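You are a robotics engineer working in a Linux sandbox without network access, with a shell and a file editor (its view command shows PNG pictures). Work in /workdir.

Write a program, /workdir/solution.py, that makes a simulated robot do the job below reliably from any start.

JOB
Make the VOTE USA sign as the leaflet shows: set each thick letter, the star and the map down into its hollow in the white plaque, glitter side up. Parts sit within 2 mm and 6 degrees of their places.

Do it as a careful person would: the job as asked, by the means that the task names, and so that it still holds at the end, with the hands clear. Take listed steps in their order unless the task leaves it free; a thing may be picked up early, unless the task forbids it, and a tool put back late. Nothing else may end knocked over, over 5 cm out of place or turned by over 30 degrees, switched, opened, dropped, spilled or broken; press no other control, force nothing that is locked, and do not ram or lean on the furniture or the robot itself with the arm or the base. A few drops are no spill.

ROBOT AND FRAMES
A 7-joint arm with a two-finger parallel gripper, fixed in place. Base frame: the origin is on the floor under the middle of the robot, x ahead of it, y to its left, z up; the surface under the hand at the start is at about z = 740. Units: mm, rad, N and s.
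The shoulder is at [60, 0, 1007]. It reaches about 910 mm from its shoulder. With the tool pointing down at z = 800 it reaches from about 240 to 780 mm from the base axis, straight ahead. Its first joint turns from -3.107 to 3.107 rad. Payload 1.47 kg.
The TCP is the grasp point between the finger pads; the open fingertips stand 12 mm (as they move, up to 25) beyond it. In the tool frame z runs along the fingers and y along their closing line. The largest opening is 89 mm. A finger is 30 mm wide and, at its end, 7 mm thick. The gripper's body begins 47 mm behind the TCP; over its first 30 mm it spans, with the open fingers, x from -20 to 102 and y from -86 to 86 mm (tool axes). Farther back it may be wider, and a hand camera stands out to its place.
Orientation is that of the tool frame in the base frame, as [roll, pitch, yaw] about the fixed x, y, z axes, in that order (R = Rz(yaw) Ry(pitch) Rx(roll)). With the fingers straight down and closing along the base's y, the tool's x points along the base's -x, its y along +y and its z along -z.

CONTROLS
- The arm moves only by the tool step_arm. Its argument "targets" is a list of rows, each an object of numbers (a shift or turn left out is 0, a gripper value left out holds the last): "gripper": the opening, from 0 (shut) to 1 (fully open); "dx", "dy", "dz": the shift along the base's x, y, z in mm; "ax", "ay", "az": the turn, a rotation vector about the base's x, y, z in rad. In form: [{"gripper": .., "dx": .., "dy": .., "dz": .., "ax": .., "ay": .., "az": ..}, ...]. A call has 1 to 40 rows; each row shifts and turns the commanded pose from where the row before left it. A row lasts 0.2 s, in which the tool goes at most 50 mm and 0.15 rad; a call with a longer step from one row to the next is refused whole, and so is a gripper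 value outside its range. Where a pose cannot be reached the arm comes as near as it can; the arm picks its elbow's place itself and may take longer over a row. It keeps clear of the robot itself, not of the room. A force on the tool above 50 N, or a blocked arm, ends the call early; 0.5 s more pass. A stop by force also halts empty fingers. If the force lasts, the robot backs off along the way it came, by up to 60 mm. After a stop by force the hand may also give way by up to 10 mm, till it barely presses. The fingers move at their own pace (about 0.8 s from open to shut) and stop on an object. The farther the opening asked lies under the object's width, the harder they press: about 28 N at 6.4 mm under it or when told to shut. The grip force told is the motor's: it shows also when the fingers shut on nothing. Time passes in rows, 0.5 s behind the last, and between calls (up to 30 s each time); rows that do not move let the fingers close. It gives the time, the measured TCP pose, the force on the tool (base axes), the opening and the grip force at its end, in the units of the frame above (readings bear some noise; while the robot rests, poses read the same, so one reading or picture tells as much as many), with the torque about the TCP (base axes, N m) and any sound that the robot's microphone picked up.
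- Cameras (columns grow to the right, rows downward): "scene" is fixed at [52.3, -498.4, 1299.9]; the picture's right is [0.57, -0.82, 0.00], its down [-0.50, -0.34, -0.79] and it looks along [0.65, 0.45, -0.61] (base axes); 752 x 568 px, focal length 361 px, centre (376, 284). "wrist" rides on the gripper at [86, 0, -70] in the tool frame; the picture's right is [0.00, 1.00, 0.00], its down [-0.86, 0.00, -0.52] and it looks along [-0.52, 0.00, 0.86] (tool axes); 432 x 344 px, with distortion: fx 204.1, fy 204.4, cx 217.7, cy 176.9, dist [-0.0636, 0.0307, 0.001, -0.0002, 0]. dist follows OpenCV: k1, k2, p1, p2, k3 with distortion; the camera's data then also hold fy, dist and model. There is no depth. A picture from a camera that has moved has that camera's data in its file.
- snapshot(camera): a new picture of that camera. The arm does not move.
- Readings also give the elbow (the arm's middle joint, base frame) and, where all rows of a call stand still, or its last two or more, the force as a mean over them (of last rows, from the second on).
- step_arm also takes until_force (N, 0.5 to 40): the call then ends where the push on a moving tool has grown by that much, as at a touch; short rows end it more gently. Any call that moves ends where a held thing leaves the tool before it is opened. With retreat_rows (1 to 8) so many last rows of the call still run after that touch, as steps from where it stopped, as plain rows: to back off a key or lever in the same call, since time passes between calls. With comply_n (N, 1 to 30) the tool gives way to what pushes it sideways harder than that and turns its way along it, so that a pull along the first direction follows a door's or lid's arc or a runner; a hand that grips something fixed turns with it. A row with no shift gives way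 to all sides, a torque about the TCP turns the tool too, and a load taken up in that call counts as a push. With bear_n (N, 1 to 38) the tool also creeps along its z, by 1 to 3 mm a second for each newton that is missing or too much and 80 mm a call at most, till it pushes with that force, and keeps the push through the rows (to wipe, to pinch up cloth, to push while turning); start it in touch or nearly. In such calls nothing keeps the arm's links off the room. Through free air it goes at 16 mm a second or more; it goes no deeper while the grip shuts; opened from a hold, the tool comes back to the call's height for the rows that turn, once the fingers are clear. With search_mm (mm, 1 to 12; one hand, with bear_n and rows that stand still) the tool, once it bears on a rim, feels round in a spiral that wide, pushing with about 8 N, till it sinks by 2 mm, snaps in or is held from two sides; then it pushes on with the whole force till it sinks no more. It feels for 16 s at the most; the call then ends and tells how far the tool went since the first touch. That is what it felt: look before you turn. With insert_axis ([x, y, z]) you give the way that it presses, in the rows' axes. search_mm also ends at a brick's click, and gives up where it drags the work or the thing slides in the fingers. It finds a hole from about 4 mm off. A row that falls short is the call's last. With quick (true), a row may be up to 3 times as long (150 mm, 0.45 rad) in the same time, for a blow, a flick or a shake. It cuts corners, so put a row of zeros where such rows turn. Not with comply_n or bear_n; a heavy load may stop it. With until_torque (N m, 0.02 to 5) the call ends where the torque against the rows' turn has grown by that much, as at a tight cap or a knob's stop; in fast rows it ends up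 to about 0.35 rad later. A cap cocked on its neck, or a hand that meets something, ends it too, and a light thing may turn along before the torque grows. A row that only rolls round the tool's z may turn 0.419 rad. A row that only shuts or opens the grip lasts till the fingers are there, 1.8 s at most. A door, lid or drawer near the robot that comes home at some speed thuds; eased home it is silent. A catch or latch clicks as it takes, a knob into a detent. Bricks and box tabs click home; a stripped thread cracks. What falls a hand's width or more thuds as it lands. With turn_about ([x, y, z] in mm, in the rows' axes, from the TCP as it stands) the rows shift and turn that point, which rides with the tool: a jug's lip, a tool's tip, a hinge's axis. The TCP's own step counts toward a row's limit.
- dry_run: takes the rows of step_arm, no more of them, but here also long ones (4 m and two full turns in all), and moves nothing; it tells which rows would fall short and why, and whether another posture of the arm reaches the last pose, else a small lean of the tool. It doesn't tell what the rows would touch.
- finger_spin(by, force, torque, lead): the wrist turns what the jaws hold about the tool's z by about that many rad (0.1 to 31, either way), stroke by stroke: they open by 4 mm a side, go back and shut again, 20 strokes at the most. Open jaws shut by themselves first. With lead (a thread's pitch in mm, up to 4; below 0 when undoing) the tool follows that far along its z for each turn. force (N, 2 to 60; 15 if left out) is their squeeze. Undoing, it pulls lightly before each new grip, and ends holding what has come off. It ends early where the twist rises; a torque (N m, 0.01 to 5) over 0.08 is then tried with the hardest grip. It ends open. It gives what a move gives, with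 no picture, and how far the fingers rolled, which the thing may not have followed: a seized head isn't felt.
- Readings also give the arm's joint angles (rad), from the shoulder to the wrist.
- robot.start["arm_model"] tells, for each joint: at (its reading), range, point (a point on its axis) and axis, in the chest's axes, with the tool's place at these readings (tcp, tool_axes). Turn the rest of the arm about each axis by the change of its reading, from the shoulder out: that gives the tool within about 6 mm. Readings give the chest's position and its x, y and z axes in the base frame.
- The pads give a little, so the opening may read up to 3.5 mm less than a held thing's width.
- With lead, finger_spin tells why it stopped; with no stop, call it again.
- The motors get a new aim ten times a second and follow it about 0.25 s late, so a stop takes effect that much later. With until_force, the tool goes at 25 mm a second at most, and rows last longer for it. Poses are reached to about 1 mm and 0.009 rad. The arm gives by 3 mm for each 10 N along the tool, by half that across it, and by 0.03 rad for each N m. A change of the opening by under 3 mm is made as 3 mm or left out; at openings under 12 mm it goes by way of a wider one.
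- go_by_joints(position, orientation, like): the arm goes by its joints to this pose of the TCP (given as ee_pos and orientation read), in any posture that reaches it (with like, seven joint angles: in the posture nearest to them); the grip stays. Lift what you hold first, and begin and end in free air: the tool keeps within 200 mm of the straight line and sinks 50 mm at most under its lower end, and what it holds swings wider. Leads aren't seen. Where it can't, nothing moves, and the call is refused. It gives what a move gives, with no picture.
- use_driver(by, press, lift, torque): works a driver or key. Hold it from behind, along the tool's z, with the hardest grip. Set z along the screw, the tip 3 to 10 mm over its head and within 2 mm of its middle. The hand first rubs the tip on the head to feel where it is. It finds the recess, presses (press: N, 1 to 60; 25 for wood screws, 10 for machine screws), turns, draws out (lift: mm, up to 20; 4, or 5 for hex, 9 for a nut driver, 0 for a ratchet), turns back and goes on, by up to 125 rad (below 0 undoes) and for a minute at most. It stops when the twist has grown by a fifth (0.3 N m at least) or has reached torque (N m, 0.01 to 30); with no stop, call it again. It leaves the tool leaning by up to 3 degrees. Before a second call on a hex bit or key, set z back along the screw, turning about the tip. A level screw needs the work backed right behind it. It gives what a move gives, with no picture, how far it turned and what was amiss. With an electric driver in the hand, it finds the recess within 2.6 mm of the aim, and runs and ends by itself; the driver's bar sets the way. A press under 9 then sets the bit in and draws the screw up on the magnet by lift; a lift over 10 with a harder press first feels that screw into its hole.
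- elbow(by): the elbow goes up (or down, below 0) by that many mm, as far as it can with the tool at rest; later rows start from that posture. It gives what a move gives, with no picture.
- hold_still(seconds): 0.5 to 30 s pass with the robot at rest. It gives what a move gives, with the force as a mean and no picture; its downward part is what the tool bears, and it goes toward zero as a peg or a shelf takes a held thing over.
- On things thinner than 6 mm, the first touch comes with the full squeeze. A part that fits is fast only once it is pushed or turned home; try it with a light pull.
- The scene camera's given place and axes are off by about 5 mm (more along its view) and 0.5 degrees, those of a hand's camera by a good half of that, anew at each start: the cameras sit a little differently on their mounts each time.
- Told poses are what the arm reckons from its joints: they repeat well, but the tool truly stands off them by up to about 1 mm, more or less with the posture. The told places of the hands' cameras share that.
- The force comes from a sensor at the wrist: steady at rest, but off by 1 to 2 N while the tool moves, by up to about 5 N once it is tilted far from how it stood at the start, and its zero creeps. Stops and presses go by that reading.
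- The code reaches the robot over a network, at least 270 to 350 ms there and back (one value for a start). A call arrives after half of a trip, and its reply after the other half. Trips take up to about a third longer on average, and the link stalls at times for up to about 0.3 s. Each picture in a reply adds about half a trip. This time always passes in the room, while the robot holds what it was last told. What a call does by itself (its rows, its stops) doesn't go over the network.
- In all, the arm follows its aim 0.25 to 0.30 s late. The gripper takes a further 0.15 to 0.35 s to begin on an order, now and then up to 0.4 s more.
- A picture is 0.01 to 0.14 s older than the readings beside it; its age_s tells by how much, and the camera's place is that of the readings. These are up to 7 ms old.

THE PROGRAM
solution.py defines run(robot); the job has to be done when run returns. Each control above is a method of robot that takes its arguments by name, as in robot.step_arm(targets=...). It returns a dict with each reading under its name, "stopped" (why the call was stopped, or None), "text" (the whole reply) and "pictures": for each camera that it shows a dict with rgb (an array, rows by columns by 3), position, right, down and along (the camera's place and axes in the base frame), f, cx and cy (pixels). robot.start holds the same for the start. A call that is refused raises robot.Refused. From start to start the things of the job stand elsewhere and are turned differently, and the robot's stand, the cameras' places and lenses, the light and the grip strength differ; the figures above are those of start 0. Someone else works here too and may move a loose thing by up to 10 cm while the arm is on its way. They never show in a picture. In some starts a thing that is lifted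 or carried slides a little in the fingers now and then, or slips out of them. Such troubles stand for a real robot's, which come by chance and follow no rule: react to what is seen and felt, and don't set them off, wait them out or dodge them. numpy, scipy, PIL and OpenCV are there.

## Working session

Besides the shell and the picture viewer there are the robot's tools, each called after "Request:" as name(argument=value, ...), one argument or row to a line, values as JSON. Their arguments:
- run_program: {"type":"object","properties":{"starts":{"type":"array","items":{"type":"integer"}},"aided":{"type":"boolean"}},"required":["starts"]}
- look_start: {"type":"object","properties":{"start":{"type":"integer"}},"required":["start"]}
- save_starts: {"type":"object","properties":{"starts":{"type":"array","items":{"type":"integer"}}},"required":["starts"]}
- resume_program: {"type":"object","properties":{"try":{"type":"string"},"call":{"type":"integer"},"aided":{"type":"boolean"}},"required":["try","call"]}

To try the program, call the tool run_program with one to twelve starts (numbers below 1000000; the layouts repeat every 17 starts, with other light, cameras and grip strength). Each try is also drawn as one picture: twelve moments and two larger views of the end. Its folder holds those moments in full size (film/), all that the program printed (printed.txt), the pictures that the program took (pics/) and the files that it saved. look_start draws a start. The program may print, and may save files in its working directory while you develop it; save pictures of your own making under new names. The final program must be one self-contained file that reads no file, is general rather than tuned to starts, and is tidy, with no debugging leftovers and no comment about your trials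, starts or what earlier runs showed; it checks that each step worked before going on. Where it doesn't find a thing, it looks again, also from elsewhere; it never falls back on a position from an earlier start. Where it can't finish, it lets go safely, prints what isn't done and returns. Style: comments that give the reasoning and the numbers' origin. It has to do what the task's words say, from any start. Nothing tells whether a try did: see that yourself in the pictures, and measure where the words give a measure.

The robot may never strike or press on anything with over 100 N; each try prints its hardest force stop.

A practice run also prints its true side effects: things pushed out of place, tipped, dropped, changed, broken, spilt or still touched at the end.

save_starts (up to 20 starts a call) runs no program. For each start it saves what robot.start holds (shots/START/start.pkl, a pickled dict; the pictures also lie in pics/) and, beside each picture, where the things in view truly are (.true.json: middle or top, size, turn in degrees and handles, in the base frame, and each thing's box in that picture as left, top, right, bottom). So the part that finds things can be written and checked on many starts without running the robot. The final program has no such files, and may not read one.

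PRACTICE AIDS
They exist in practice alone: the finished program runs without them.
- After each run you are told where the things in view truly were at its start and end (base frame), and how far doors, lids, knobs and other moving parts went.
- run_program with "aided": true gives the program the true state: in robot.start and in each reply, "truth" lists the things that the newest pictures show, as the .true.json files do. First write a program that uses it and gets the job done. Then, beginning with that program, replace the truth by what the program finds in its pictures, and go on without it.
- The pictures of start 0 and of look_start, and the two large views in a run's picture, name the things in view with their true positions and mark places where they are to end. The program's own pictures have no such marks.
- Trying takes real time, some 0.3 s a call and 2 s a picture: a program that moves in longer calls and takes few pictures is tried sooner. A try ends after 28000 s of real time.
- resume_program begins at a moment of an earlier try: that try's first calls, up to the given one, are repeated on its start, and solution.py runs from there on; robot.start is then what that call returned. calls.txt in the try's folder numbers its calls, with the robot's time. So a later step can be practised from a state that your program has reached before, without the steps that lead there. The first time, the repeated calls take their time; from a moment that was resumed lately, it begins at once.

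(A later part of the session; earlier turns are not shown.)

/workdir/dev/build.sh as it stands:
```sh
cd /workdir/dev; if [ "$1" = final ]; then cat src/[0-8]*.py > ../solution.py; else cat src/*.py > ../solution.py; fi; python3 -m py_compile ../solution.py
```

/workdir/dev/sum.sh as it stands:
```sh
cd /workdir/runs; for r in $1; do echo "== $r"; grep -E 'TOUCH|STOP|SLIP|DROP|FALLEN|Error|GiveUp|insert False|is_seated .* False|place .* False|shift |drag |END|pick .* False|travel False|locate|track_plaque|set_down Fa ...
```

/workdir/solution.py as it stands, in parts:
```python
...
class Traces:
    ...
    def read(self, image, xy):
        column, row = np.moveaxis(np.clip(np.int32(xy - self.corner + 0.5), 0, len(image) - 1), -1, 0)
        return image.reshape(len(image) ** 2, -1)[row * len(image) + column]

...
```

Request:
run_program(
  starts=[579,596,594,611,580,581,588,591,583,584,587,593],
)

```text
start 579: the program ran to its end; ended at 753 s after 417 calls; force stops 0; side effects: none; picture: runs/053_start579/film.png
truly, at the start (base frame, mm): sign plaque middle [480.0, 309.0, 749.0], turned -47.0 degrees; thick v letter middle [547.0, 81.0, 748.0], turned 54.0 degrees; thick o letter middle [657.0, -28.0, 748.0], turned -129.0 degrees; thick t letter middle [872.0, 191.0, 748.0], turned 52.0 degrees; thick e letter middle [411.0, 125.0, 748.0], turned 26.0 degrees; thick u letter middle [646.0, -104.0, 748.0], turned 44.0 degrees; thick s letter middle [731.0, 15.0, 748.0], turned -61.0 degrees; thick a letter middle [482.0, 138.0, 748.0], turned 146.0 degrees; thick red star middle [796.0, 140.0, 748.0], turned 85.0 degrees; thick glitter map inlay middle [650.0, 150.0, 748.0], turned -25.0 degrees
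truly, at the end (base frame, mm): sign plaque middle [480.0, 309.0, 749.0], turned -47.0 degrees; thick v letter middle [436.0, 403.0, 760.0], turned -47.0 degrees; thick o letter middle [471.0, 366.0, 760.0], turned -56.0 degrees; thick t letter middle [505.0, 330.0, 760.0], turned -47.0 degrees; thick e letter middle [534.0, 300.0, 760.0], turned -47.0 degrees; thick u letter middle [391.0, 357.0, 760.0], turned -47.0 degrees; thick s letter middle [421.0, 326.0, 760.0], turned -47.0 degrees; thick a letter middle [454.0, 290.0, 760.0], turned -46.0 degrees; thick red star middle [566.0, 263.0, 760.0], turned 25.0 degrees; thick glitter map inlay middle [509.0, 233.0, 760.0], turned -47.0 degrees; sign leaflet middle [672.0, 382.0, 873.0], turned -45.0 degrees; thumb nut middle [176.0, 446.0, 746.0], turned -45.0 degrees; clamp frame middle [223.0, 562.0, 757.0], turned -43.0 degrees; frame rest middle [223.0, 562.0, 746.0], turned -45.0 degrees; thumb nut middle [121.0, 473.0, 746.0], turned -45.0 degrees
All nine parts sit in their hollows.

start 596: the program ran to its end; ended at 746 s after 421 calls; force stops 0; side effects: none; picture: runs/053_start596/film.png
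truly, at the start (base frame, mm): sign plaque middle [480.0, 309.0, 749.0], turned -47.0 degrees; thick v letter middle [547.0, 81.0, 748.0], turned 54.0 degrees; thick o letter middle [657.0, -28.0, 748.0], turned -129.0 degrees; thick e letter middle [411.0, 125.0, 748.0], turned 26.0 degrees; thick u letter middle [646.0, -104.0, 748.0], turned 44.0 degrees; thick s letter middle [731.0, 15.0, 748.0], turned -61.0 degrees; thick a letter middle [482.0, 138.0, 748.0], turned 146.0 degrees; thick red star middle [796.0, 140.0, 748.0], turned 85.0 degrees; thick glitter map inlay middle [650.0, 150.0, 748.0], turned -25.0 degrees; thumb nut middle [176.0, 446.0, 746.0], turned -45.0 degrees; clamp frame middle [223.0, 562.0, 757.0], turned -43.0 degrees; frame rest middle [223.0, 562.0, 746.0], turned -45.0 degrees; thumb nut middle [121.0, 473.0, 746.0], turned -45.0 degrees; sign leaflet middle [672.0, 382.0, 873.0], turned -45.0 degrees; thumb nut middle [94.0, 528.0, 746.0], turned -45.0 degrees
truly, at the end (base frame, mm): sign plaque middle [480.0, 309.0, 749.0], turned -47.0 degrees; thick v letter middle [437.0, 402.0, 760.0], turned -47.0 degrees; thick o letter middle [471.0, 366.0, 760.0], turned -56.0 degrees; thick t letter middle [505.0, 330.0, 760.0], turned -47.0 degrees; thick e letter middle [534.0, 299.0, 760.0], turned -47.0 degrees; thick u letter middle [391.0, 358.0, 760.0], turned -46.0 degrees; thick s letter middle [421.0, 326.0, 760.0], turned -47.0 degrees; thick a letter middle [455.0, 291.0, 760.0], turned -46.0 degrees; thick red star middle [567.0, 263.0, 760.0], turned 25.0 degrees; thick glitter map inlay middle [509.0, 232.0, 760.0], turned -46.0 degrees; sign leaflet middle [672.0, 382.0, 873.0], turned -45.0 degrees; thumb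 nut middle [176.0, 446.0, 746.0], turned -45.0 degrees; clamp frame middle [223.0, 562.0, 757.0], turned -43.0 degrees; frame rest middle [223.0, 562.0, 746.0], turned -45.0 degrees; thumb nut middle [121.0, 473.0, 746.0], turned -45.0 degrees; thumb nut middle [94.0, 528.0, 746.0], turned -45.0 degrees
All nine parts sit in their hollows.

start 594: the program ran to its end; ended at 866 s after 523 calls; force stops 0; side effects: none; picture: runs/053_start594/film.png
truly, at the start (base frame, mm): sign plaque middle [349.0, 386.0, 749.0], turned -64.0 degrees; thick v letter middle [546.0, 72.0, 748.0], turned 118.0 degrees; thick o letter middle [687.0, 182.0, 748.0], turned 112.0 degrees; thick t letter middle [425.0, 167.0, 748.0], turned -95.0 degrees; thick e letter middle [750.0, 281.0, 748.0], turned -57.0 degrees; thick u letter middle [466.0, 114.0, 748.0], turned 178.0 degrees; thick s letter middle [575.0, 217.0, 748.0], turned 26.0 degrees; thick a letter middle [634.0, 137.0, 748.0], turned 144.0 degrees; thick red star middle [517.0, 7.0, 748.0], turned 124.0 degrees; thick glitter map inlay middle [481.0, 238.0, 748.0], turned 56.0 degrees; sign leaflet middle [570.0, 479.0, 873.0], turned -45.0 degrees
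truly, at the end (base frame, mm): sign plaque middle [349.0, 386.0, 749.0], turned -64.0 degrees; thick v letter middle [335.0, 489.0, 760.0], turned -64.0 degrees; thick o letter middle [357.0, 443.0, 760.0], turned -102.0 degrees; thick t letter middle [378.0, 399.0, 760.0], turned -63.0 degrees; thick e letter middle [397.0, 361.0, 760.0], turned -64.0 degrees; thick u letter middle [278.0, 458.0, 760.0], turned -64.0 degrees; thick s letter middle [297.0, 420.0, 760.0], turned 116.0 degrees; thick a letter middle [319.0, 376.0, 760.0], turned -64.0 degrees; thick red star middle [420.0, 316.0, 760.0], turned -64.0 degrees; thick glitter map inlay middle [354.0, 304.0, 760.0], turned -64.0 degrees; sign leaflet middle [570.0, 479.0, 873.0], turned -45.0 degrees; thumb nut middle [70.0, 552.0, 746.0], turned -45.0 degrees; clamp frame middle [117.0, 668.0, 757.0], turned -43.0 degrees; frame rest middle [117.0, 668.0, 746.0], turned -45.0 degrees; thumb nut middle [-12.0, 634.0, 746.0], turned -45.0 degrees
All nine parts sit in their hollows.

start 611: the program ran to its end; ended at 967 s after 534 calls; force stops 0; side effects: none; picture: runs/053_start611/film.png
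truly, at the start (base frame, mm): sign plaque middle [349.0, 386.0, 749.0], turned -64.0 degrees; thick v letter middle [546.0, 72.0, 748.0], turned 118.0 degrees; thick o letter middle [687.0, 182.0, 748.0], turned 112.0 degrees; thick t letter middle [425.0, 167.0, 748.0], turned -95.0 degrees; thick e letter middle [750.0, 281.0, 748.0], turned -57.0 degrees; thick u letter middle [466.0, 114.0, 748.0], turned 178.0 degrees; thick s letter middle [575.0, 217.0, 748.0], turned 26.0 degrees; thick a letter middle [634.0, 137.0, 748.0], turned 144.0 degrees; thick red star middle [517.0, 7.0, 748.0], turned 124.0 degrees; thick glitter map inlay middle [481.0, 238.0, 748.0], turned 56.0 degrees; sign leaflet middle [570.0, 479.0, 873.0], turned -45.0 degrees
truly, at the end (base frame, mm): sign plaque middle [349.0, 386.0, 749.0], turned -64.0 degrees; thick v letter middle [335.0, 488.0, 760.0], turned -65.0 degrees; thick o letter middle [357.0, 442.0, 760.0], turned -102.0 degrees; thick t letter middle [379.0, 399.0, 760.0], turned -64.0 degrees; thick e letter middle [398.0, 361.0, 760.0], turned -64.0 degrees; thick u letter middle [278.0, 458.0, 760.0], turned -64.0 degrees; thick s letter middle [297.0, 420.0, 760.0], turned 116.0 degrees; thick a letter middle [319.0, 376.0, 760.0], turned -64.0 degrees; thick red star middle [420.0, 315.0, 760.0], turned -64.0 degrees; thick glitter map inlay middle [354.0, 304.0, 760.0], turned -64.0 degrees; sign leaflet middle [570.0, 479.0, 873.0], turned -45.0 degrees; thumb nut middle [70.0, 552.0, 746.0], turned -45.0 degrees; clamp frame middle [117.0, 668.0, 757.0], turned -43.0 degrees; frame rest middle [117.0, 668.0, 746.0], turned -45.0 degrees; thumb nut middle [-12.0, 634.0, 746.0], turned -45.0 degrees
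All nine parts sit in their hollows.

start 580: the program ran to its end; ended at 761 s after 421 calls; force stops 0; side effects: none; picture: runs/053_start580/film.png
truly, at the start (base frame, mm): sign plaque middle [338.0, 474.0, 749.0], turned 117.0 degrees; thick v letter middle [818.0, 245.0, 748.0], turned -177.0 degrees; thick o letter middle [582.0, 44.0, 748.0], turned -161.0 degrees; thick t letter middle [747.0, 132.0, 748.0], turned -59.0 degrees; thick e letter middle [678.0, 100.0, 748.0], turned -44.0 degrees; thick u letter middle [466.0, 143.0, 748.0], turned 19.0 degrees; thick s letter middle [534.0, 288.0, 748.0], turned -17.0 degrees; thick a letter middle [396.0, 269.0, 748.0], turned 25.0 degrees; thick red star middle [660.0, 195.0, 748.0], turned 165.0 degrees; thick glitter map inlay middle [586.0, 146.0, 748.0], turned -46.0 degrees; thumb nut middle [141.0, 552.0, 746.0], turned -45.0 degrees; thumb nut middle [86.0, 579.0, 746.0], turned -45.0 degrees; clamp frame middle [188.0, 668.0, 757.0], turned -43.0 degrees; frame rest middle [188.0, 668.0, 746.0], turned -45.0 degrees; thumb nut middle [59.0, 634.0, 746.0], turned -45.0 degrees
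truly, at the end (base frame, mm): sign plaque middle [338.0, 474.0, 749.0], turned 117.0 degrees; thick v letter middle [354.0, 373.0, 760.0], turned 117.0 degrees; thick o letter middle [331.0, 418.0, 760.0], turned 46.0 degrees; thick t letter middle [309.0, 462.0, 760.0], turned 117.0 degrees; thick e letter middle [289.0, 499.0, 760.0], turned 118.0 degrees; thick u letter middle [410.0, 403.0, 760.0], turned 117.0 degrees; thick s letter middle [390.0, 442.0, 760.0], turned 116.0 degrees; thick a letter middle [369.0, 485.0, 760.0], turned 117.0 degrees; thick red star middle [266.0, 547.0, 760.0], turned 45.0 degrees; thick glitter map inlay middle [332.0, 557.0, 760.0], turned 118.0 degrees; sign leaflet middle [629.0, 499.0, 873.0], turned -45.0 degrees; thumb nut middle [141.0, 552.0, 746.0], turned -45.0 degrees; clamp frame middle [188.0, 668.0, 757.0], turned -43.0 degrees; frame rest middle [188.0, 668.0, 746.0], turned -45.0 degrees; thumb nut middle [86.0, 579.0, 746.0], turned -45.0 degrees; thumb nut middle [59.0, 634.0, 746.0], turned -45.0 degrees
All nine parts sit in their hollows.

start 581: the program ran to its end; ended at 1359 s after 736 calls; force stops 0; side effects: none; picture: runs/053_start581/film.png
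truly, at the start (base frame, mm): sign plaque middle [327.0, 485.0, 749.0], turned -49.0 degrees; thick v letter middle [679.0, 193.0, 748.0], turned -15.0 degrees; thick o letter middle [506.0, 266.0, 748.0], turned -40.0 degrees; thick t letter middle [260.0, 381.0, 748.0], turned -168.0 degrees; thick e letter middle [552.0, 123.0, 748.0], turned 128.0 degrees; thick u letter middle [549.0, 326.0, 748.0], turned 12.0 degrees; thick s letter middle [459.0, 350.0, 748.0], turned 9.0 degrees; thick a letter middle [416.0, 256.0, 748.0], turned 3.0 degrees; thick red star middle [788.0, 315.0, 748.0], turned -167.0 degrees; thick glitter map inlay middle [572.0, 214.0, 748.0], turned -53.0 degrees
truly, at the end (base frame, mm): sign plaque middle [313.0, 563.0, 749.0], turned -46.0 degrees; thick v letter middle [269.0, 656.0, 760.0], turned -46.0 degrees; thick o letter middle [303.0, 619.0, 760.0], turned 124.0 degrees; thick t letter middle [338.0, 583.0, 760.0], turned -47.0 degrees; thick e letter middle [367.0, 553.0, 760.0], turned -47.0 degrees; thick u letter middle [224.0, 611.0, 760.0], turned -46.0 degrees; thick s letter middle [253.0, 579.0, 760.0], turned 133.0 degrees; thick a letter middle [287.0, 544.0, 760.0], turned -46.0 degrees; thick red star middle [399.0, 517.0, 760.0], turned 25.0 degrees; thick glitter map inlay middle [342.0, 486.0, 760.0], turned -47.0 degrees; sign leaflet middle [604.0, 518.0, 873.0], turned -47.0 degrees; thumb nut middle [70.0, 623.0, 746.0], turned -45.0 degrees; clamp frame middle [117.0, 739.0, 757.0], turned -43.0 degrees; frame rest middle [117.0, 739.0, 746.0], turned -45.0 degrees; thumb nut middle [15.0, 650.0, 746.0], turned -45.0 degrees
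All nine parts sit in their hollows.

start 588: the program ran to its end; ended at 891 s after 535 calls; force stops 0; side effects: none; picture: runs/053_start588/film.png
truly, at the start (base frame, mm): sign plaque middle [368.0, 403.0, 749.0], turned -45.0 degrees; thick v letter middle [627.0, 88.0, 748.0], turned 129.0 degrees; thick o letter middle [370.0, 199.0, 748.0], turned -16.0 degrees; thick t letter middle [512.0, 228.0, 748.0], turned 122.0 degrees; thick e letter middle [539.0, 2.0, 748.0], turned -13.0 degrees; thick u letter middle [603.0, 202.0, 748.0], turned -151.0 degrees; thick s letter middle [482.0, 164.0, 748.0], turned 17.0 degrees; thick red star middle [684.0, 169.0, 748.0], turned 30.0 degrees; thick glitter map inlay middle [560.0, 119.0, 748.0], turned -120.0 degrees; thumb nut middle [70.0, 552.0, 746.0], turned -45.0 degrees; clamp frame middle [117.0, 668.0, 757.0], turned -43.0 degrees; frame rest middle [117.0, 668.0, 746.0], turned -45.0 degrees; thumb nut middle [-12.0, 634.0, 746.0], turned -45.0 degrees; sign leaflet middle [566.0, 488.0, 873.0], turned -45.0 degrees; thumb nut middle [-67.0, 661.0, 746.0], turned -45.0 degrees
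truly, at the end (base frame, mm): sign plaque middle [368.0, 403.0, 749.0], turned -45.0 degrees; thick v letter middle [322.0, 495.0, 760.0], turned -45.0 degrees; thick o letter middle [357.0, 459.0, 760.0], turned 59.0 degrees; thick t letter middle [392.0, 425.0, 760.0], turned -45.0 degrees; thick e letter middle [422.0, 395.0, 760.0], turned -45.0 degrees; thick u letter middle [277.0, 448.0, 760.0], turned -45.0 degrees; thick s letter middle [307.0, 418.0, 760.0], turned 135.0 degrees; thick a letter middle [342.0, 384.0, 760.0], turned -45.0 degrees; thick red star middle [458.0, 356.0, 760.0], turned -117.0 degrees; thick glitter map inlay middle [399.0, 327.0, 760.0], turned -45.0 degrees; sign leaflet middle [566.0, 488.0, 873.0], turned -45.0 degrees; thumb nut middle [70.0, 552.0, 746.0], turned -45.0 degrees; clamp frame middle [117.0, 668.0, 757.0], turned -43.0 degrees; frame rest middle [117.0, 668.0, 746.0], turned -45.0 degrees; thumb nut middle [15.0, 579.0, 746.0], turned -45.0 degrees; thumb nut middle [-12.0, 634.0, 746.0], turned -45.0 degrees
All nine parts sit in their hollows.

start 591: the program ran to its end; ended at 740 s after 432 calls; force stops 0; side effects: none; picture: runs/053_start591/film.png
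truly, at the start (base frame, mm): sign plaque middle [457.0, 338.0, 749.0], turned -44.0 degrees; thick v letter middle [614.0, 59.0, 748.0], turned -89.0 degrees; thick o letter middle [487.0, 144.0, 748.0], turned 173.0 degrees; thick t letter middle [558.0, 198.0, 748.0], turned 50.0 degrees; thick e letter middle [697.0, 71.0, 748.0], turned -28.0 degrees; thick u letter middle [558.0, 108.0, 748.0], turned -41.0 degrees; thick s letter middle [337.0, 250.0, 748.0], turned -176.0 degrees; thick a letter middle [845.0, 244.0, 748.0], turned 6.0 degrees; thick red star middle [780.0, 123.0, 748.0], turned -17.0 degrees; thick glitter map inlay middle [648.0, 172.0, 748.0], turned 4.0 degrees; thumb nut middle [141.0, 482.0, 746.0], turned -45.0 degrees; clamp frame middle [188.0, 597.0, 757.0], turned -43.0 degrees; frame rest middle [188.0, 597.0, 746.0], turned -45.0 degrees; sign leaflet middle [631.0, 429.0, 873.0], turned -45.0 degrees
truly, at the end (base frame, mm): sign plaque middle [457.0, 338.0, 749.0], turned -44.0 degrees; thick v letter middle [409.0, 430.0, 760.0], turned -44.0 degrees; thick o letter middle [445.0, 395.0, 760.0], turned 8.0 degrees; thick t letter middle [481.0, 360.0, 760.0], turned -44.0 degrees; thick e letter middle [511.0, 331.0, 760.0], turned -44.0 degrees; thick u letter middle [366.0, 383.0, 760.0], turned -45.0 degrees; thick s letter middle [397.0, 352.0, 760.0], turned -45.0 degrees; thick a letter middle [432.0, 319.0, 760.0], turned -45.0 degrees; thick red star middle [545.0, 292.0, 760.0], turned 172.0 degrees; thick glitter map inlay middle [489.0, 263.0, 760.0], turned -44.0 degrees; sign leaflet middle [631.0, 429.0, 873.0], turned -45.0 degrees; thumb nut middle [141.0, 482.0, 746.0], turned -45.0 degrees; clamp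 frame middle [188.0, 597.0, 757.0], turned -43.0 degrees; frame rest middle [188.0, 597.0, 746.0], turned -45.0 degrees; thumb nut middle [86.0, 508.0, 746.0], turned -45.0 degrees
All nine parts sit in their hollows.

start 583: the program ran to its end; ended at 937 s after 546 calls; force stops 0; side effects: none; picture: runs/053_start583/film.png
truly, at the start (base frame, mm): sign plaque middle [178.0, 378.0, 749.0], turned -53.0 degrees; thick v letter middle [553.0, 123.0, 748.0], turned -68.0 degrees; thick o letter middle [470.0, 169.0, 748.0], turned -128.0 degrees; thick t letter middle [659.0, 260.0, 748.0], turned -70.0 degrees; thick e letter middle [680.0, 343.0, 748.0], turned -150.0 degrees; thick u letter middle [386.0, 326.0, 748.0], turned 37.0 degrees; thick s letter middle [641.0, 176.0, 748.0], turned -139.0 degrees; thick a letter middle [431.0, 284.0, 748.0], turned -132.0 degrees; thick red star middle [443.0, 81.0, 748.0], turned -117.0 degrees; thick glitter map inlay middle [386.0, 199.0, 748.0], turned -40.0 degrees; thumb nut middle [-1.0, 552.0, 746.0], turned -45.0 degrees; thumb nut middle [-56.0, 579.0, 746.0], turned -45.0 degrees; clamp frame middle [46.0, 668.0, 757.0], turned -43.0 degrees; sign leaflet middle [447.0, 509.0, 873.0], turned -44.0 degrees; frame rest middle [46.0, 668.0, 746.0], turned -45.0 degrees; thumb nut middle [-83.0, 634.0, 746.0], turned -45.0 degrees
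truly, at the end (base frame, mm): sign plaque middle [178.0, 378.0, 749.0], turned -53.0 degrees; thick v letter middle [145.0, 475.0, 760.0], turned -53.0 degrees; thick o letter middle [175.0, 435.0, 760.0], turned -150.0 degrees; thick t letter middle [205.0, 396.0, 760.0], turned -53.0 degrees; thick e letter middle [230.0, 363.0, 760.0], turned -53.0 degrees; thick u letter middle [95.0, 435.0, 760.0], turned -53.0 degrees; thick s letter middle [121.0, 401.0, 760.0], turned -53.0 degrees; thick a letter middle [150.0, 361.0, 760.0], turned -53.0 degrees; thick red star middle [261.0, 322.0, 760.0], turned -52.0 degrees; thick glitter map inlay middle [199.0, 298.0, 760.0], turned -52.0 degrees; thumb nut middle [-1.0, 552.0, 746.0], turned -45.0 degrees; thumb nut middle [-56.0, 579.0, 746.0], turned -45.0 degrees; clamp frame middle [46.0, 668.0, 757.0], turned -43.0 degrees; frame rest middle [46.0, 668.0, 746.0], turned -45.0 degrees; sign leaflet middle [447.0, 509.0, 873.0], turned -44.0 degrees; thumb nut middle [-83.0, 634.0, 746.0], turned -45.0 degrees
All nine parts sit in their hollows.

start 584: the program ran to its end; ended at 740 s after 424 calls; force stops 0; side effects: none; picture: runs/053_start584/film.png
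truly, at the start (base frame, mm): sign plaque middle [413.0, 354.0, 749.0], turned 37.0 degrees; thick v letter middle [534.0, 233.0, 748.0], turned -107.0 degrees; thick o letter middle [728.0, 18.0, 748.0], turned -73.0 degrees; thick t letter middle [615.0, 166.0, 748.0], turned -148.0 degrees; thick e letter middle [589.0, 87.0, 748.0], turned 10.0 degrees; thick u letter middle [596.0, 272.0, 748.0], turned 161.0 degrees; thick s letter middle [839.0, 165.0, 748.0], turned 125.0 degrees; thick a letter middle [464.0, 153.0, 748.0], turned 164.0 degrees; thick red star middle [769.0, 143.0, 748.0], turned -50.0 degrees; thick glitter map inlay middle [686.0, 127.0, 748.0], turned -56.0 degrees; sign leaflet middle [708.0, 418.0, 873.0], turned -45.0 degrees
truly, at the end (base frame, mm): sign plaque middle [413.0, 354.0, 749.0], turned 37.0 degrees; thick v letter middle [315.0, 321.0, 760.0], turned 37.0 degrees; thick o letter middle [357.0, 352.0, 760.0], turned -155.0 degrees; thick t letter middle [396.0, 381.0, 760.0], turned 36.0 degrees; thick e letter middle [429.0, 407.0, 760.0], turned 37.0 degrees; thick u letter middle [356.0, 271.0, 760.0], turned 37.0 degrees; thick s letter middle [391.0, 297.0, 760.0], turned 37.0 degrees; thick a letter middle [429.0, 326.0, 760.0], turned 38.0 degrees; thick red star middle [472.0, 437.0, 760.0], turned -35.0 degrees; thick glitter map inlay middle [493.0, 374.0, 760.0], turned 37.0 degrees; thumb nut middle [212.0, 481.0, 746.0], turned -45.0 degrees; thumb nut middle [156.0, 508.0, 746.0], turned -45.0 degrees; clamp frame middle [258.0, 597.0, 757.0], turned -43.0 degrees; frame rest middle [258.0, 597.0, 746.0], turned -45.0 degrees; thumb nut middle [130.0, 564.0, 746.0], turned -45.0 degrees; sign leaflet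 middle [708.0, 418.0, 873.0], turned -45.0 degrees
All nine parts sit in their hollows.

start 587: the program ran to its end; ended at 919 s after 531 calls; force stops 0; side effects: none; picture: runs/053_start587/film.png
truly, at the start (base frame, mm): sign plaque middle [463.0, 365.0, 749.0], turned -31.0 degrees; thick v letter middle [787.0, 33.0, 748.0], turned 108.0 degrees; thick o letter middle [643.0, 12.0, 748.0], turned -6.0 degrees; thick t letter middle [866.0, 123.0, 748.0], turned 27.0 degrees; thick e letter middle [575.0, 64.0, 748.0], turned -122.0 degrees; thick u letter middle [660.0, 217.0, 748.0], turned 142.0 degrees; thick s letter middle [470.0, 163.0, 748.0], turned 120.0 degrees; thick a letter middle [633.0, 149.0, 748.0], turned -101.0 degrees; thick red star middle [716.0, 91.0, 748.0], turned -129.0 degrees; thick glitter map inlay middle [757.0, 163.0, 748.0], turned -49.0 degrees; thumb nut middle [212.0, 481.0, 746.0], turned -45.0 degrees; clamp frame middle [258.0, 597.0, 757.0], turned -43.0 degrees; frame rest middle [258.0, 597.0, 746.0], turned -45.0 degrees; thumb nut middle [156.0, 508.0, 746.0], turned -45.0 degrees; sign leaflet middle [731.0, 395.0, 873.0], turned -44.0 degrees
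truly, at the end (base frame, mm): sign plaque middle [463.0, 365.0, 749.0], turned -31.0 degrees; thick v letter middle [395.0, 443.0, 760.0], turned -31.0 degrees; thick o letter middle [439.0, 417.0, 760.0], turned -7.0 degrees; thick t letter middle [481.0, 392.0, 760.0], turned -30.0 degrees; thick e letter middle [517.0, 370.0, 760.0], turned -31.0 degrees; thick u letter middle [364.0, 387.0, 760.0], turned -31.0 degrees; thick s letter middle [400.0, 365.0, 760.0], turned 149.0 degrees; thick a letter middle [442.0, 340.0, 760.0], turned -31.0 degrees; thick red star middle [561.0, 343.0, 760.0], turned -32.0 degrees; thick glitter map inlay middle [511.0, 299.0, 760.0], turned -32.0 degrees; sign leaflet middle [731.0, 395.0, 873.0], turned -44.0 degrees; thumb nut middle [212.0, 481.0, 746.0], turned -45.0 degrees; clamp frame middle [258.0, 597.0, 757.0], turned -43.0 degrees; frame rest middle [258.0, 597.0, 746.0], turned -45.0 degrees; thumb nut middle [156.0, 508.0, 746.0], turned -45.0 degrees
All nine parts sit in their hollows.

start 593: the program ran to its end; ended at 683 s after 398 calls; force stops 0; side effects: none; picture: runs/053_start593/film.png
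truly, at the start (base frame, mm): sign plaque middle [497.0, 342.0, 749.0], turned -43.0 degrees; thick v letter middle [804.0, 70.0, 748.0], turned 99.0 degrees; thick o letter middle [650.0, 40.0, 748.0], turned -9.0 degrees; thick t letter middle [696.0, 211.0, 748.0], turned -59.0 degrees; thick e letter middle [469.0, 159.0, 748.0], turned 29.0 degrees; thick u letter middle [709.0, 0.0, 748.0], turned -130.0 degrees; thick s letter middle [606.0, 171.0, 748.0], turned -35.0 degrees; thick a letter middle [552.0, 102.0, 748.0], turned -145.0 degrees; thick red star middle [727.0, 106.0, 748.0], turned -85.0 degrees; thick glitter map inlay middle [866.0, 129.0, 748.0], turned 44.0 degrees; sign leaflet middle [725.0, 404.0, 873.0], turned -44.0 degrees
truly, at the end (base frame, mm): sign plaque middle [497.0, 342.0, 749.0], turned -43.0 degrees; thick v letter middle [448.0, 432.0, 760.0], turned -43.0 degrees; thick o letter middle [485.0, 398.0, 760.0], turned 158.0 degrees; thick t letter middle [521.0, 365.0, 760.0], turned -43.0 degrees; thick e letter middle [552.0, 336.0, 760.0], turned -43.0 degrees; thick u letter middle [405.0, 384.0, 760.0], turned -42.0 degrees; thick s letter middle [437.0, 355.0, 760.0], turned -44.0 degrees; thick a letter middle [473.0, 322.0, 760.0], turned -42.0 degrees; thick red star middle [589.0, 302.0, 760.0], turned -42.0 degrees; thick glitter map inlay middle [532.0, 267.0, 760.0], turned -43.0 degrees; sign leaflet middle [725.0, 404.0, 873.0], turned -44.0 degrees; thumb nut middle [212.0, 481.0, 746.0], turned -45.0 degrees; clamp frame middle [258.0, 597.0, 757.0], turned -43.0 degrees; frame rest middle [258.0, 597.0, 746.0], turned -45.0 degrees; thumb nut middle [156.0, 508.0, 746.0], turned -45.0 degrees; thumb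 nut middle [130.0, 564.0, 746.0], turned -45.0 degrees
All nine parts sit in their hollows.
```

```bash
cd /workdir; sh dev/sum.sh '053_*' 30 | grep -v UNTWIST | cut -c1-170
```

```text
== 053_start579
   V:1 O:0 [shift T False] [drag T True] [shift T True] T:0 E:0 U:0 S:0 A:-0 [shift star True] star:0 map:0 
     752 END VOTEUSAstarmap 758.13 cpu 29.28
== 053_start580
[shift V True] V:0 O:0 T:0 E:6 2 U:0 S:0 A:0 star:-0 map:0 
     761 END VOTEUSAstarmap 757.93 cpu 30.82
== 053_start581
[shift V True] V:0 O:-0 T:0 E:-0 U:0 
     628 SLIP S go/travel/insert [435.7  376.3  809.7    2.76   0.  ] 15.9 stopped in row 4: the held thing left the tool; the commanded pose is now the 
     654 FALLEN S []
     735 STOP lower_to/turn_up/fetch [ 0.3   0.4   6.77  0.   -0.01] [-2.1, 1.7, -3.9] 41.1 stopped in row 36: the force on the tool changed by as much a
   [rescue S True] 
     758 FALLEN S []
     822 STOP lower_to/turn_up/fetch [ 0.97 -1.11 23.17  0.   -0.  ] [-1.3, 0.5, 0.8] 15.9 stopped in row 29: the force on the tool changed by as much as
   [rescue S True] [rescue S True] 
     881 SLIP S go/travel/insert [252.8  578.6  809.2   -0.91  -0.01] 0.0 stopped in row 14: the held thing left the tool; the commanded pose is now the 
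   [is_seated S False] 
     917 FALLEN S [] (254 576 765 y132 l0 s0.86)
   [retrieve S True] [rescue S True] S:0 A:2 [shift star False] [drag star True] star:6 5 6 6 0 map:6 0 
    1358 END VOTEUSAstarmap 757.63 cpu 79.28
== 053_start583
V:0 O:3 
     288 STOP lower_to/insert/attempt [ 0.31  0.99  0.9  -0.    0.  ] [0.4, 0.4, 0.5] 40.0 stopped in row 8: the force on the tool changed by as much as 
   T:9 [insert False ] T:0 E:0 U:-0 
     506 SLIP S go/travel/insert [559.6  220.6  809.6    0.43  -0.2 ] 8.5 stopped in row 4: the held thing left the tool; the commanded pose is now the m
   [rescue S True] S:0 A:6 5 0 star:-0 
     728 SLIP map lift_to/lift/pick [383.3  196.1  810.6   -0.69   0.  ] 30.4 stopped in row 4: the held thing left the tool; the commanded pose is now t
   [rescue map True] 
     770 SLIP map lift_to/lift/pick [378.4  198.   810.6   -0.75  -0.  ] 30.4 stopped in row 4: the held thing left the tool; the commanded pose is now t
   [rescue map True] map:0 
     937 END VOTEUSAstarmap 757.93 cpu 28.87
== 053_start584
   V:0 O:-0 T:0 E:0 U:-0 [shift S True] S:-0 
     558 STOP lower_to/insert/attempt [ 0.82 -0.91  3.    0.   -0.  ] [0.2, -0.6, 0.5] 39.9 stopped in row 8: the force on the tool changed by as much as
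   A:8 [insert False ] A:0 star:0 map:1 
     739 END VOTEUSAstarmap 758.63 cpu 27.88
== 053_start587
[shift V True] V:5 0 O:0 [shift T True] T:0 E:1 
     476 SLIP U go/travel/insert [590.4  256.5  810.8    1.77  -0.  ] 14.0 stopped in row 6: the held thing left the tool; the commanded pose is now the 
   [rescue U True] U:-0 S:0 A:-0 star:6 7 7 7 7 1 map:-0 
     918 END VOTEUSAstarmap 757.93 cpu 31.37
== 053_start588
     158 SLIP V go/travel/insert [396.8  392.8  810.9   -0.02   0.  ] 29.2 stopped in row 8: the held thing left the tool; the commanded pose is now the 
     180 FALLEN V [] (415 366 765 y6 l0 s0.80)
   [retrieve V True] [rescue V True] V:0 O:0 T:1 E:1 
     439 SLIP U go/travel/insert [522.   262.4  810.7    0.95   0.  ] 0.0 stopped in row 6: the held thing left the tool; the commanded pose is now the m
   [rescue U True] U:5 6 0 
     542 SLIP S lift_to/lift/pick [481.6  163.7  810.2    0.19  -0.  ] 30.8 stopped in row 4: the held thing left the tool; the commanded pose is now the
   [rescue S True] S:-0 [shift A False] [drag A True] A:-0 star:0 map:0 
     890 END VOTEUSAstarmap 758.13 cpu 39.7
== 053_start591
V:6 0 O:-0 T:-0 E:-0 U:0 S:0 [shift A False] [drag A True] [shift A True] A:0 star:-0 map:0 
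     740 END VOTEUSAstarmap 757.73 cpu 30.46
== 053_start593
[shift V True] V:0 O:0 T:0 E:0 U:0 S:0 A:0 star:0 [shift map True] map:1 
     682 END VOTEUSAstarmap 758.23 cpu 28.45
== 053_start594
V:5 5 -1 O:0 T:1 [shift E False] [drag E True] E:0 
     426 SLIP U go/travel/insert [403.3  228.7  810.6    0.65  -0.  ] 25.7 stopped in row 8: the held thing left the tool; the commanded pose is now the 
   [rescue U True] U:2 S:0 
     570 SLIP A lift_to/lift/pick [634.1  136.5  810.2    2.51  -0.  ] 29.3 stopped in row 4: the held thing left the tool; the commanded pose is now the
   [rescue A True] A:0 star:2 map:0 
     866 END VOTEUSAstarmap 758.03 cpu 31.73
== 053_start596
V:0 O:0 [shift T False] [drag T True] [shift T True] T:-0 E:6 0 U:0 S:-0 A:0 [shift star True] star:0 map:0 
     745 END VOTEUSAstarmap 758.03 cpu 29.64
== 053_start611
V:8 [insert False ] 
     218 SLIP V go/travel/insert [493.9  220.   809.8   -0.07   0.01] 0.0 stopped in row 6: the held thing left the tool; the commanded pose is now the m
   [rescue V True] V:0 O:0 T:0 [shift E False] [drag E True] E:0 
     527 SLIP U insert/attempt/place [277.6  458.1  810.2    2.03  -0.  ] 0.0 stopped in row 1: the held thing left the tool; the commanded pose is now t
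   [rescue U True] S:1 A:5 1 star:0 map:10 [insert False ] map:0 
     966 END VOTEUSAstarmap 758.03 cpu 33.54
```

```bash
cd /workdir; sh dev/build.sh final; wc -l solution.py; awk 'length>120' solution.py | wc -l; grep -n 'open(\|pickle\|truth\|print(\|note(\|^import\|^from' solution.py; grep -niE '#.*(trial|\btry\b|tries|\brun\b|runs|earlier|debug|start [0-9]|todo|seed)' solution.py; python3 -m pyflakes solution.py 2>&1 | head; python3 - <<'E'
import ast,re
src=open('/workdir/solution.py').read(); t=ast.parse(src)
names=[n.name for n in ast.walk(t) if isinstance(n,(ast.FunctionDef,ast.ClassDef))]+[x.id for n in t.body if isinstance(n,ast.Assign) for tg in n.targets for x in ast.walk(tg) if isinstance(x,ast.Name)]
print('unused:',[n for n in names if len(re.findall(r'\b'+n+r'\b',src))<2])
E
sed -n '/def gaps(self/,/def viewpoints/p' solution.py; sed -n '/^def squeeze/,/^def tool_for/p' solution.py; cp solution.py /tmp/final_solution.py
```

```text
2159 solution.py
0
12:import collections
13:import contextlib
14:import copy
15:import functools
16:import itertools
18:import cv2
19:import numpy as np
20:from scipy import ndimage
21:from scipy.spatial.transform import Rotation
2156:        print(f"Stopped: {reason!r}")
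2159:    print("Not in the plaque: " + ", ".join(left) if left else "All nine parts sit in their hollows.")
484:# Things are told in the table's frame: its origin is the front right corner, u runs to the right
824:            # Edges that all run one way count less: any long straight line would give those.
python3.13: No module named pyflakes
unused: []
    def gaps(self, poses, opening):
        """The gaps round each ball of the hand, and round the wrist. All but the fingers also stay over the work."""
        spread = np.multiply.outer(opening, HAND_BALLS[:, 4:] * [0, 1, 0])
        centres, radii = to_base(poses, HAND_BALLS[:, :3] + spread), HAND_BALLS[:, 3]
        gaps = self.gap(centres) - radii
        gaps[..., 4:] = np.minimum(gaps[..., 4:], centres[..., 4:, 2] - radii[4:] - (self.z + PLAQUE_HEIGHT))
        # The wrist's housing stands out 88 mm to the right; the elbow's wandering adds up to 12 mm.
        wrist, hinge, _ = wrist_of(poses)
        housing = np.minimum(self.gap(wrist) - 70, self.gap(wrist - 45 * hinge) - 55)
        return np.concatenate([gaps, housing[..., None]], -1)

    def clearance(self, poses, opening):
        return self.gaps(poses, opening).min(-1)

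    def route(self, start, goal, opening, hold):
        """Poses to go through from start to goal, with what is held (a Hold or None); or None.

        If the straight way is blocked, the hand slides to a roomy spot, turns there and slides on.
        A carried part stays low and over the table, so that a slip does no harm.
        """
        if self.clearance(goal, opening) < TIGHTEST - 1:
            return None

        def gaps(poses):
            if hold is None:
                return self.gaps(poses, opening)
            return np.c_[self.gaps(poses, opening), self.gap(to_base(poses, hold.origin[None])) - hold.part.radius]

        # Only what is in a tight place at either end may come as close on the way.
        least = np.minimum(gaps(np.array([start, goal])).min(0), MARGIN) - 2

        def free(a, b):
            count = int(np.max(abs(b - a) / [8, 8, 8, 0.06, 0.06])) + 2
            poses = np.linspace(a, b, count)[1:]
            return reachable(poses, 1).all() and (gaps(poses) > least).all()

        if free(start, goal):
            return [goal]
        level = max(start[2], goal[2])
        heights = [level] if hold else [level, level + 90, max(level, self.z + 310)]
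        spots = placed(corners(np.arange(-940, -50, 40), np.arange(50, 400, 40), heights), self.table)
        # A lane beside the leaflet has to be entered and left along its middle.
        mouths = turned(corners([0], np.arange(-240, 0, 40), [0]), self.table[2])
        spots = np.vstack([spots, start[:3] + mouths, goal[:3] + mouths])
        way = np.linalg.norm(spots - start[:3], axis=1) + np.linalg.norm(spots - goal[:3], axis=1)
        spots = spots[np.argsort(way)]
        for share in ((0.5, 0.5), (0, 1)):
            turns = [start[3:] + part * (goal[3:] - start[3:]) for part in share]
            first, second = (np.c_[spots, np.tile(turn, (len(spots), 1))] for turn in turns)
            roomy = (np.minimum(gaps(first), gaps(second)) > least).all(1)
            for a, b in zip(first[roomy], second[roomy]):
                if free(start, a) and free(b, goal) and free(a, b):
                    return [a, goal] if share[0] == share[1] else [a, b, goal]
        return None

    def viewpoints(self, target, height, camera, yaw_now, slant):
def squeeze(outline, facing, middle, half):
    """Where two pads of this half length that close along y come to bear on an outline, and how
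    firmly: (high y, low y, firmness). None if they would wedge it out."""
    along, across = outline.T
    under = abs(along - middle) <= half
    high, low = across[under].max(), across[under].min()
    one = under & (across > high - 0.4) & (facing > 0.92)
    other = under & (across < low + 0.4) & (facing < -0.92)
    if not (one.any() and other.any()):
        return None
    firmness = min(along[one].max() - along[other].min(), along[other].max() - along[one].min())
    return None if firmness < -4 else (high, low, firmness)


@functools.cache
def grips_of(part, tilts, tips, miss=0):
    """All ways in which the flat pads hold this part, even if they stand off along it by miss."""
    outline, normals = trace(part.outer, 0.4)
    grips = []
    for yaw in np.radians(np.arange(0, 360, 6)):
        points, facing = turned(outline, -yaw), turned(normals, -yaw)[:, 1]
        for tilt, shift in itertools.product(tilts, (0, -4, 4, -8, 8)):
            depth = PART_HEIGHT - tips - 2.5
            half = pad_span(tilt, 0, depth)[1]
            holds = {off: squeeze(points, facing, shift + off, half) for off in {0, -miss, miss}}
            if None in holds.values():
                continue
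            high, low, firmness = holds[0]
            tip = fingertip(high - low)
            xy = turned([shift - pad_span(tilt, tip, depth)[0], (high + low) / 2], yaw)
            z = tips + tip * np.cos(tilt) + FINGER_WIDTH / 2 * abs(np.sin(tilt))
            grips.append((*xy, z, yaw, tilt, high - low, min(firmness, 8) - 0.25 * abs(shift)))
    grips = np.array(grips)
    return Grip(grips[:, :5], grips[:, 5], grips[:, 6])


def tool_for(tool, pose, underside):
```

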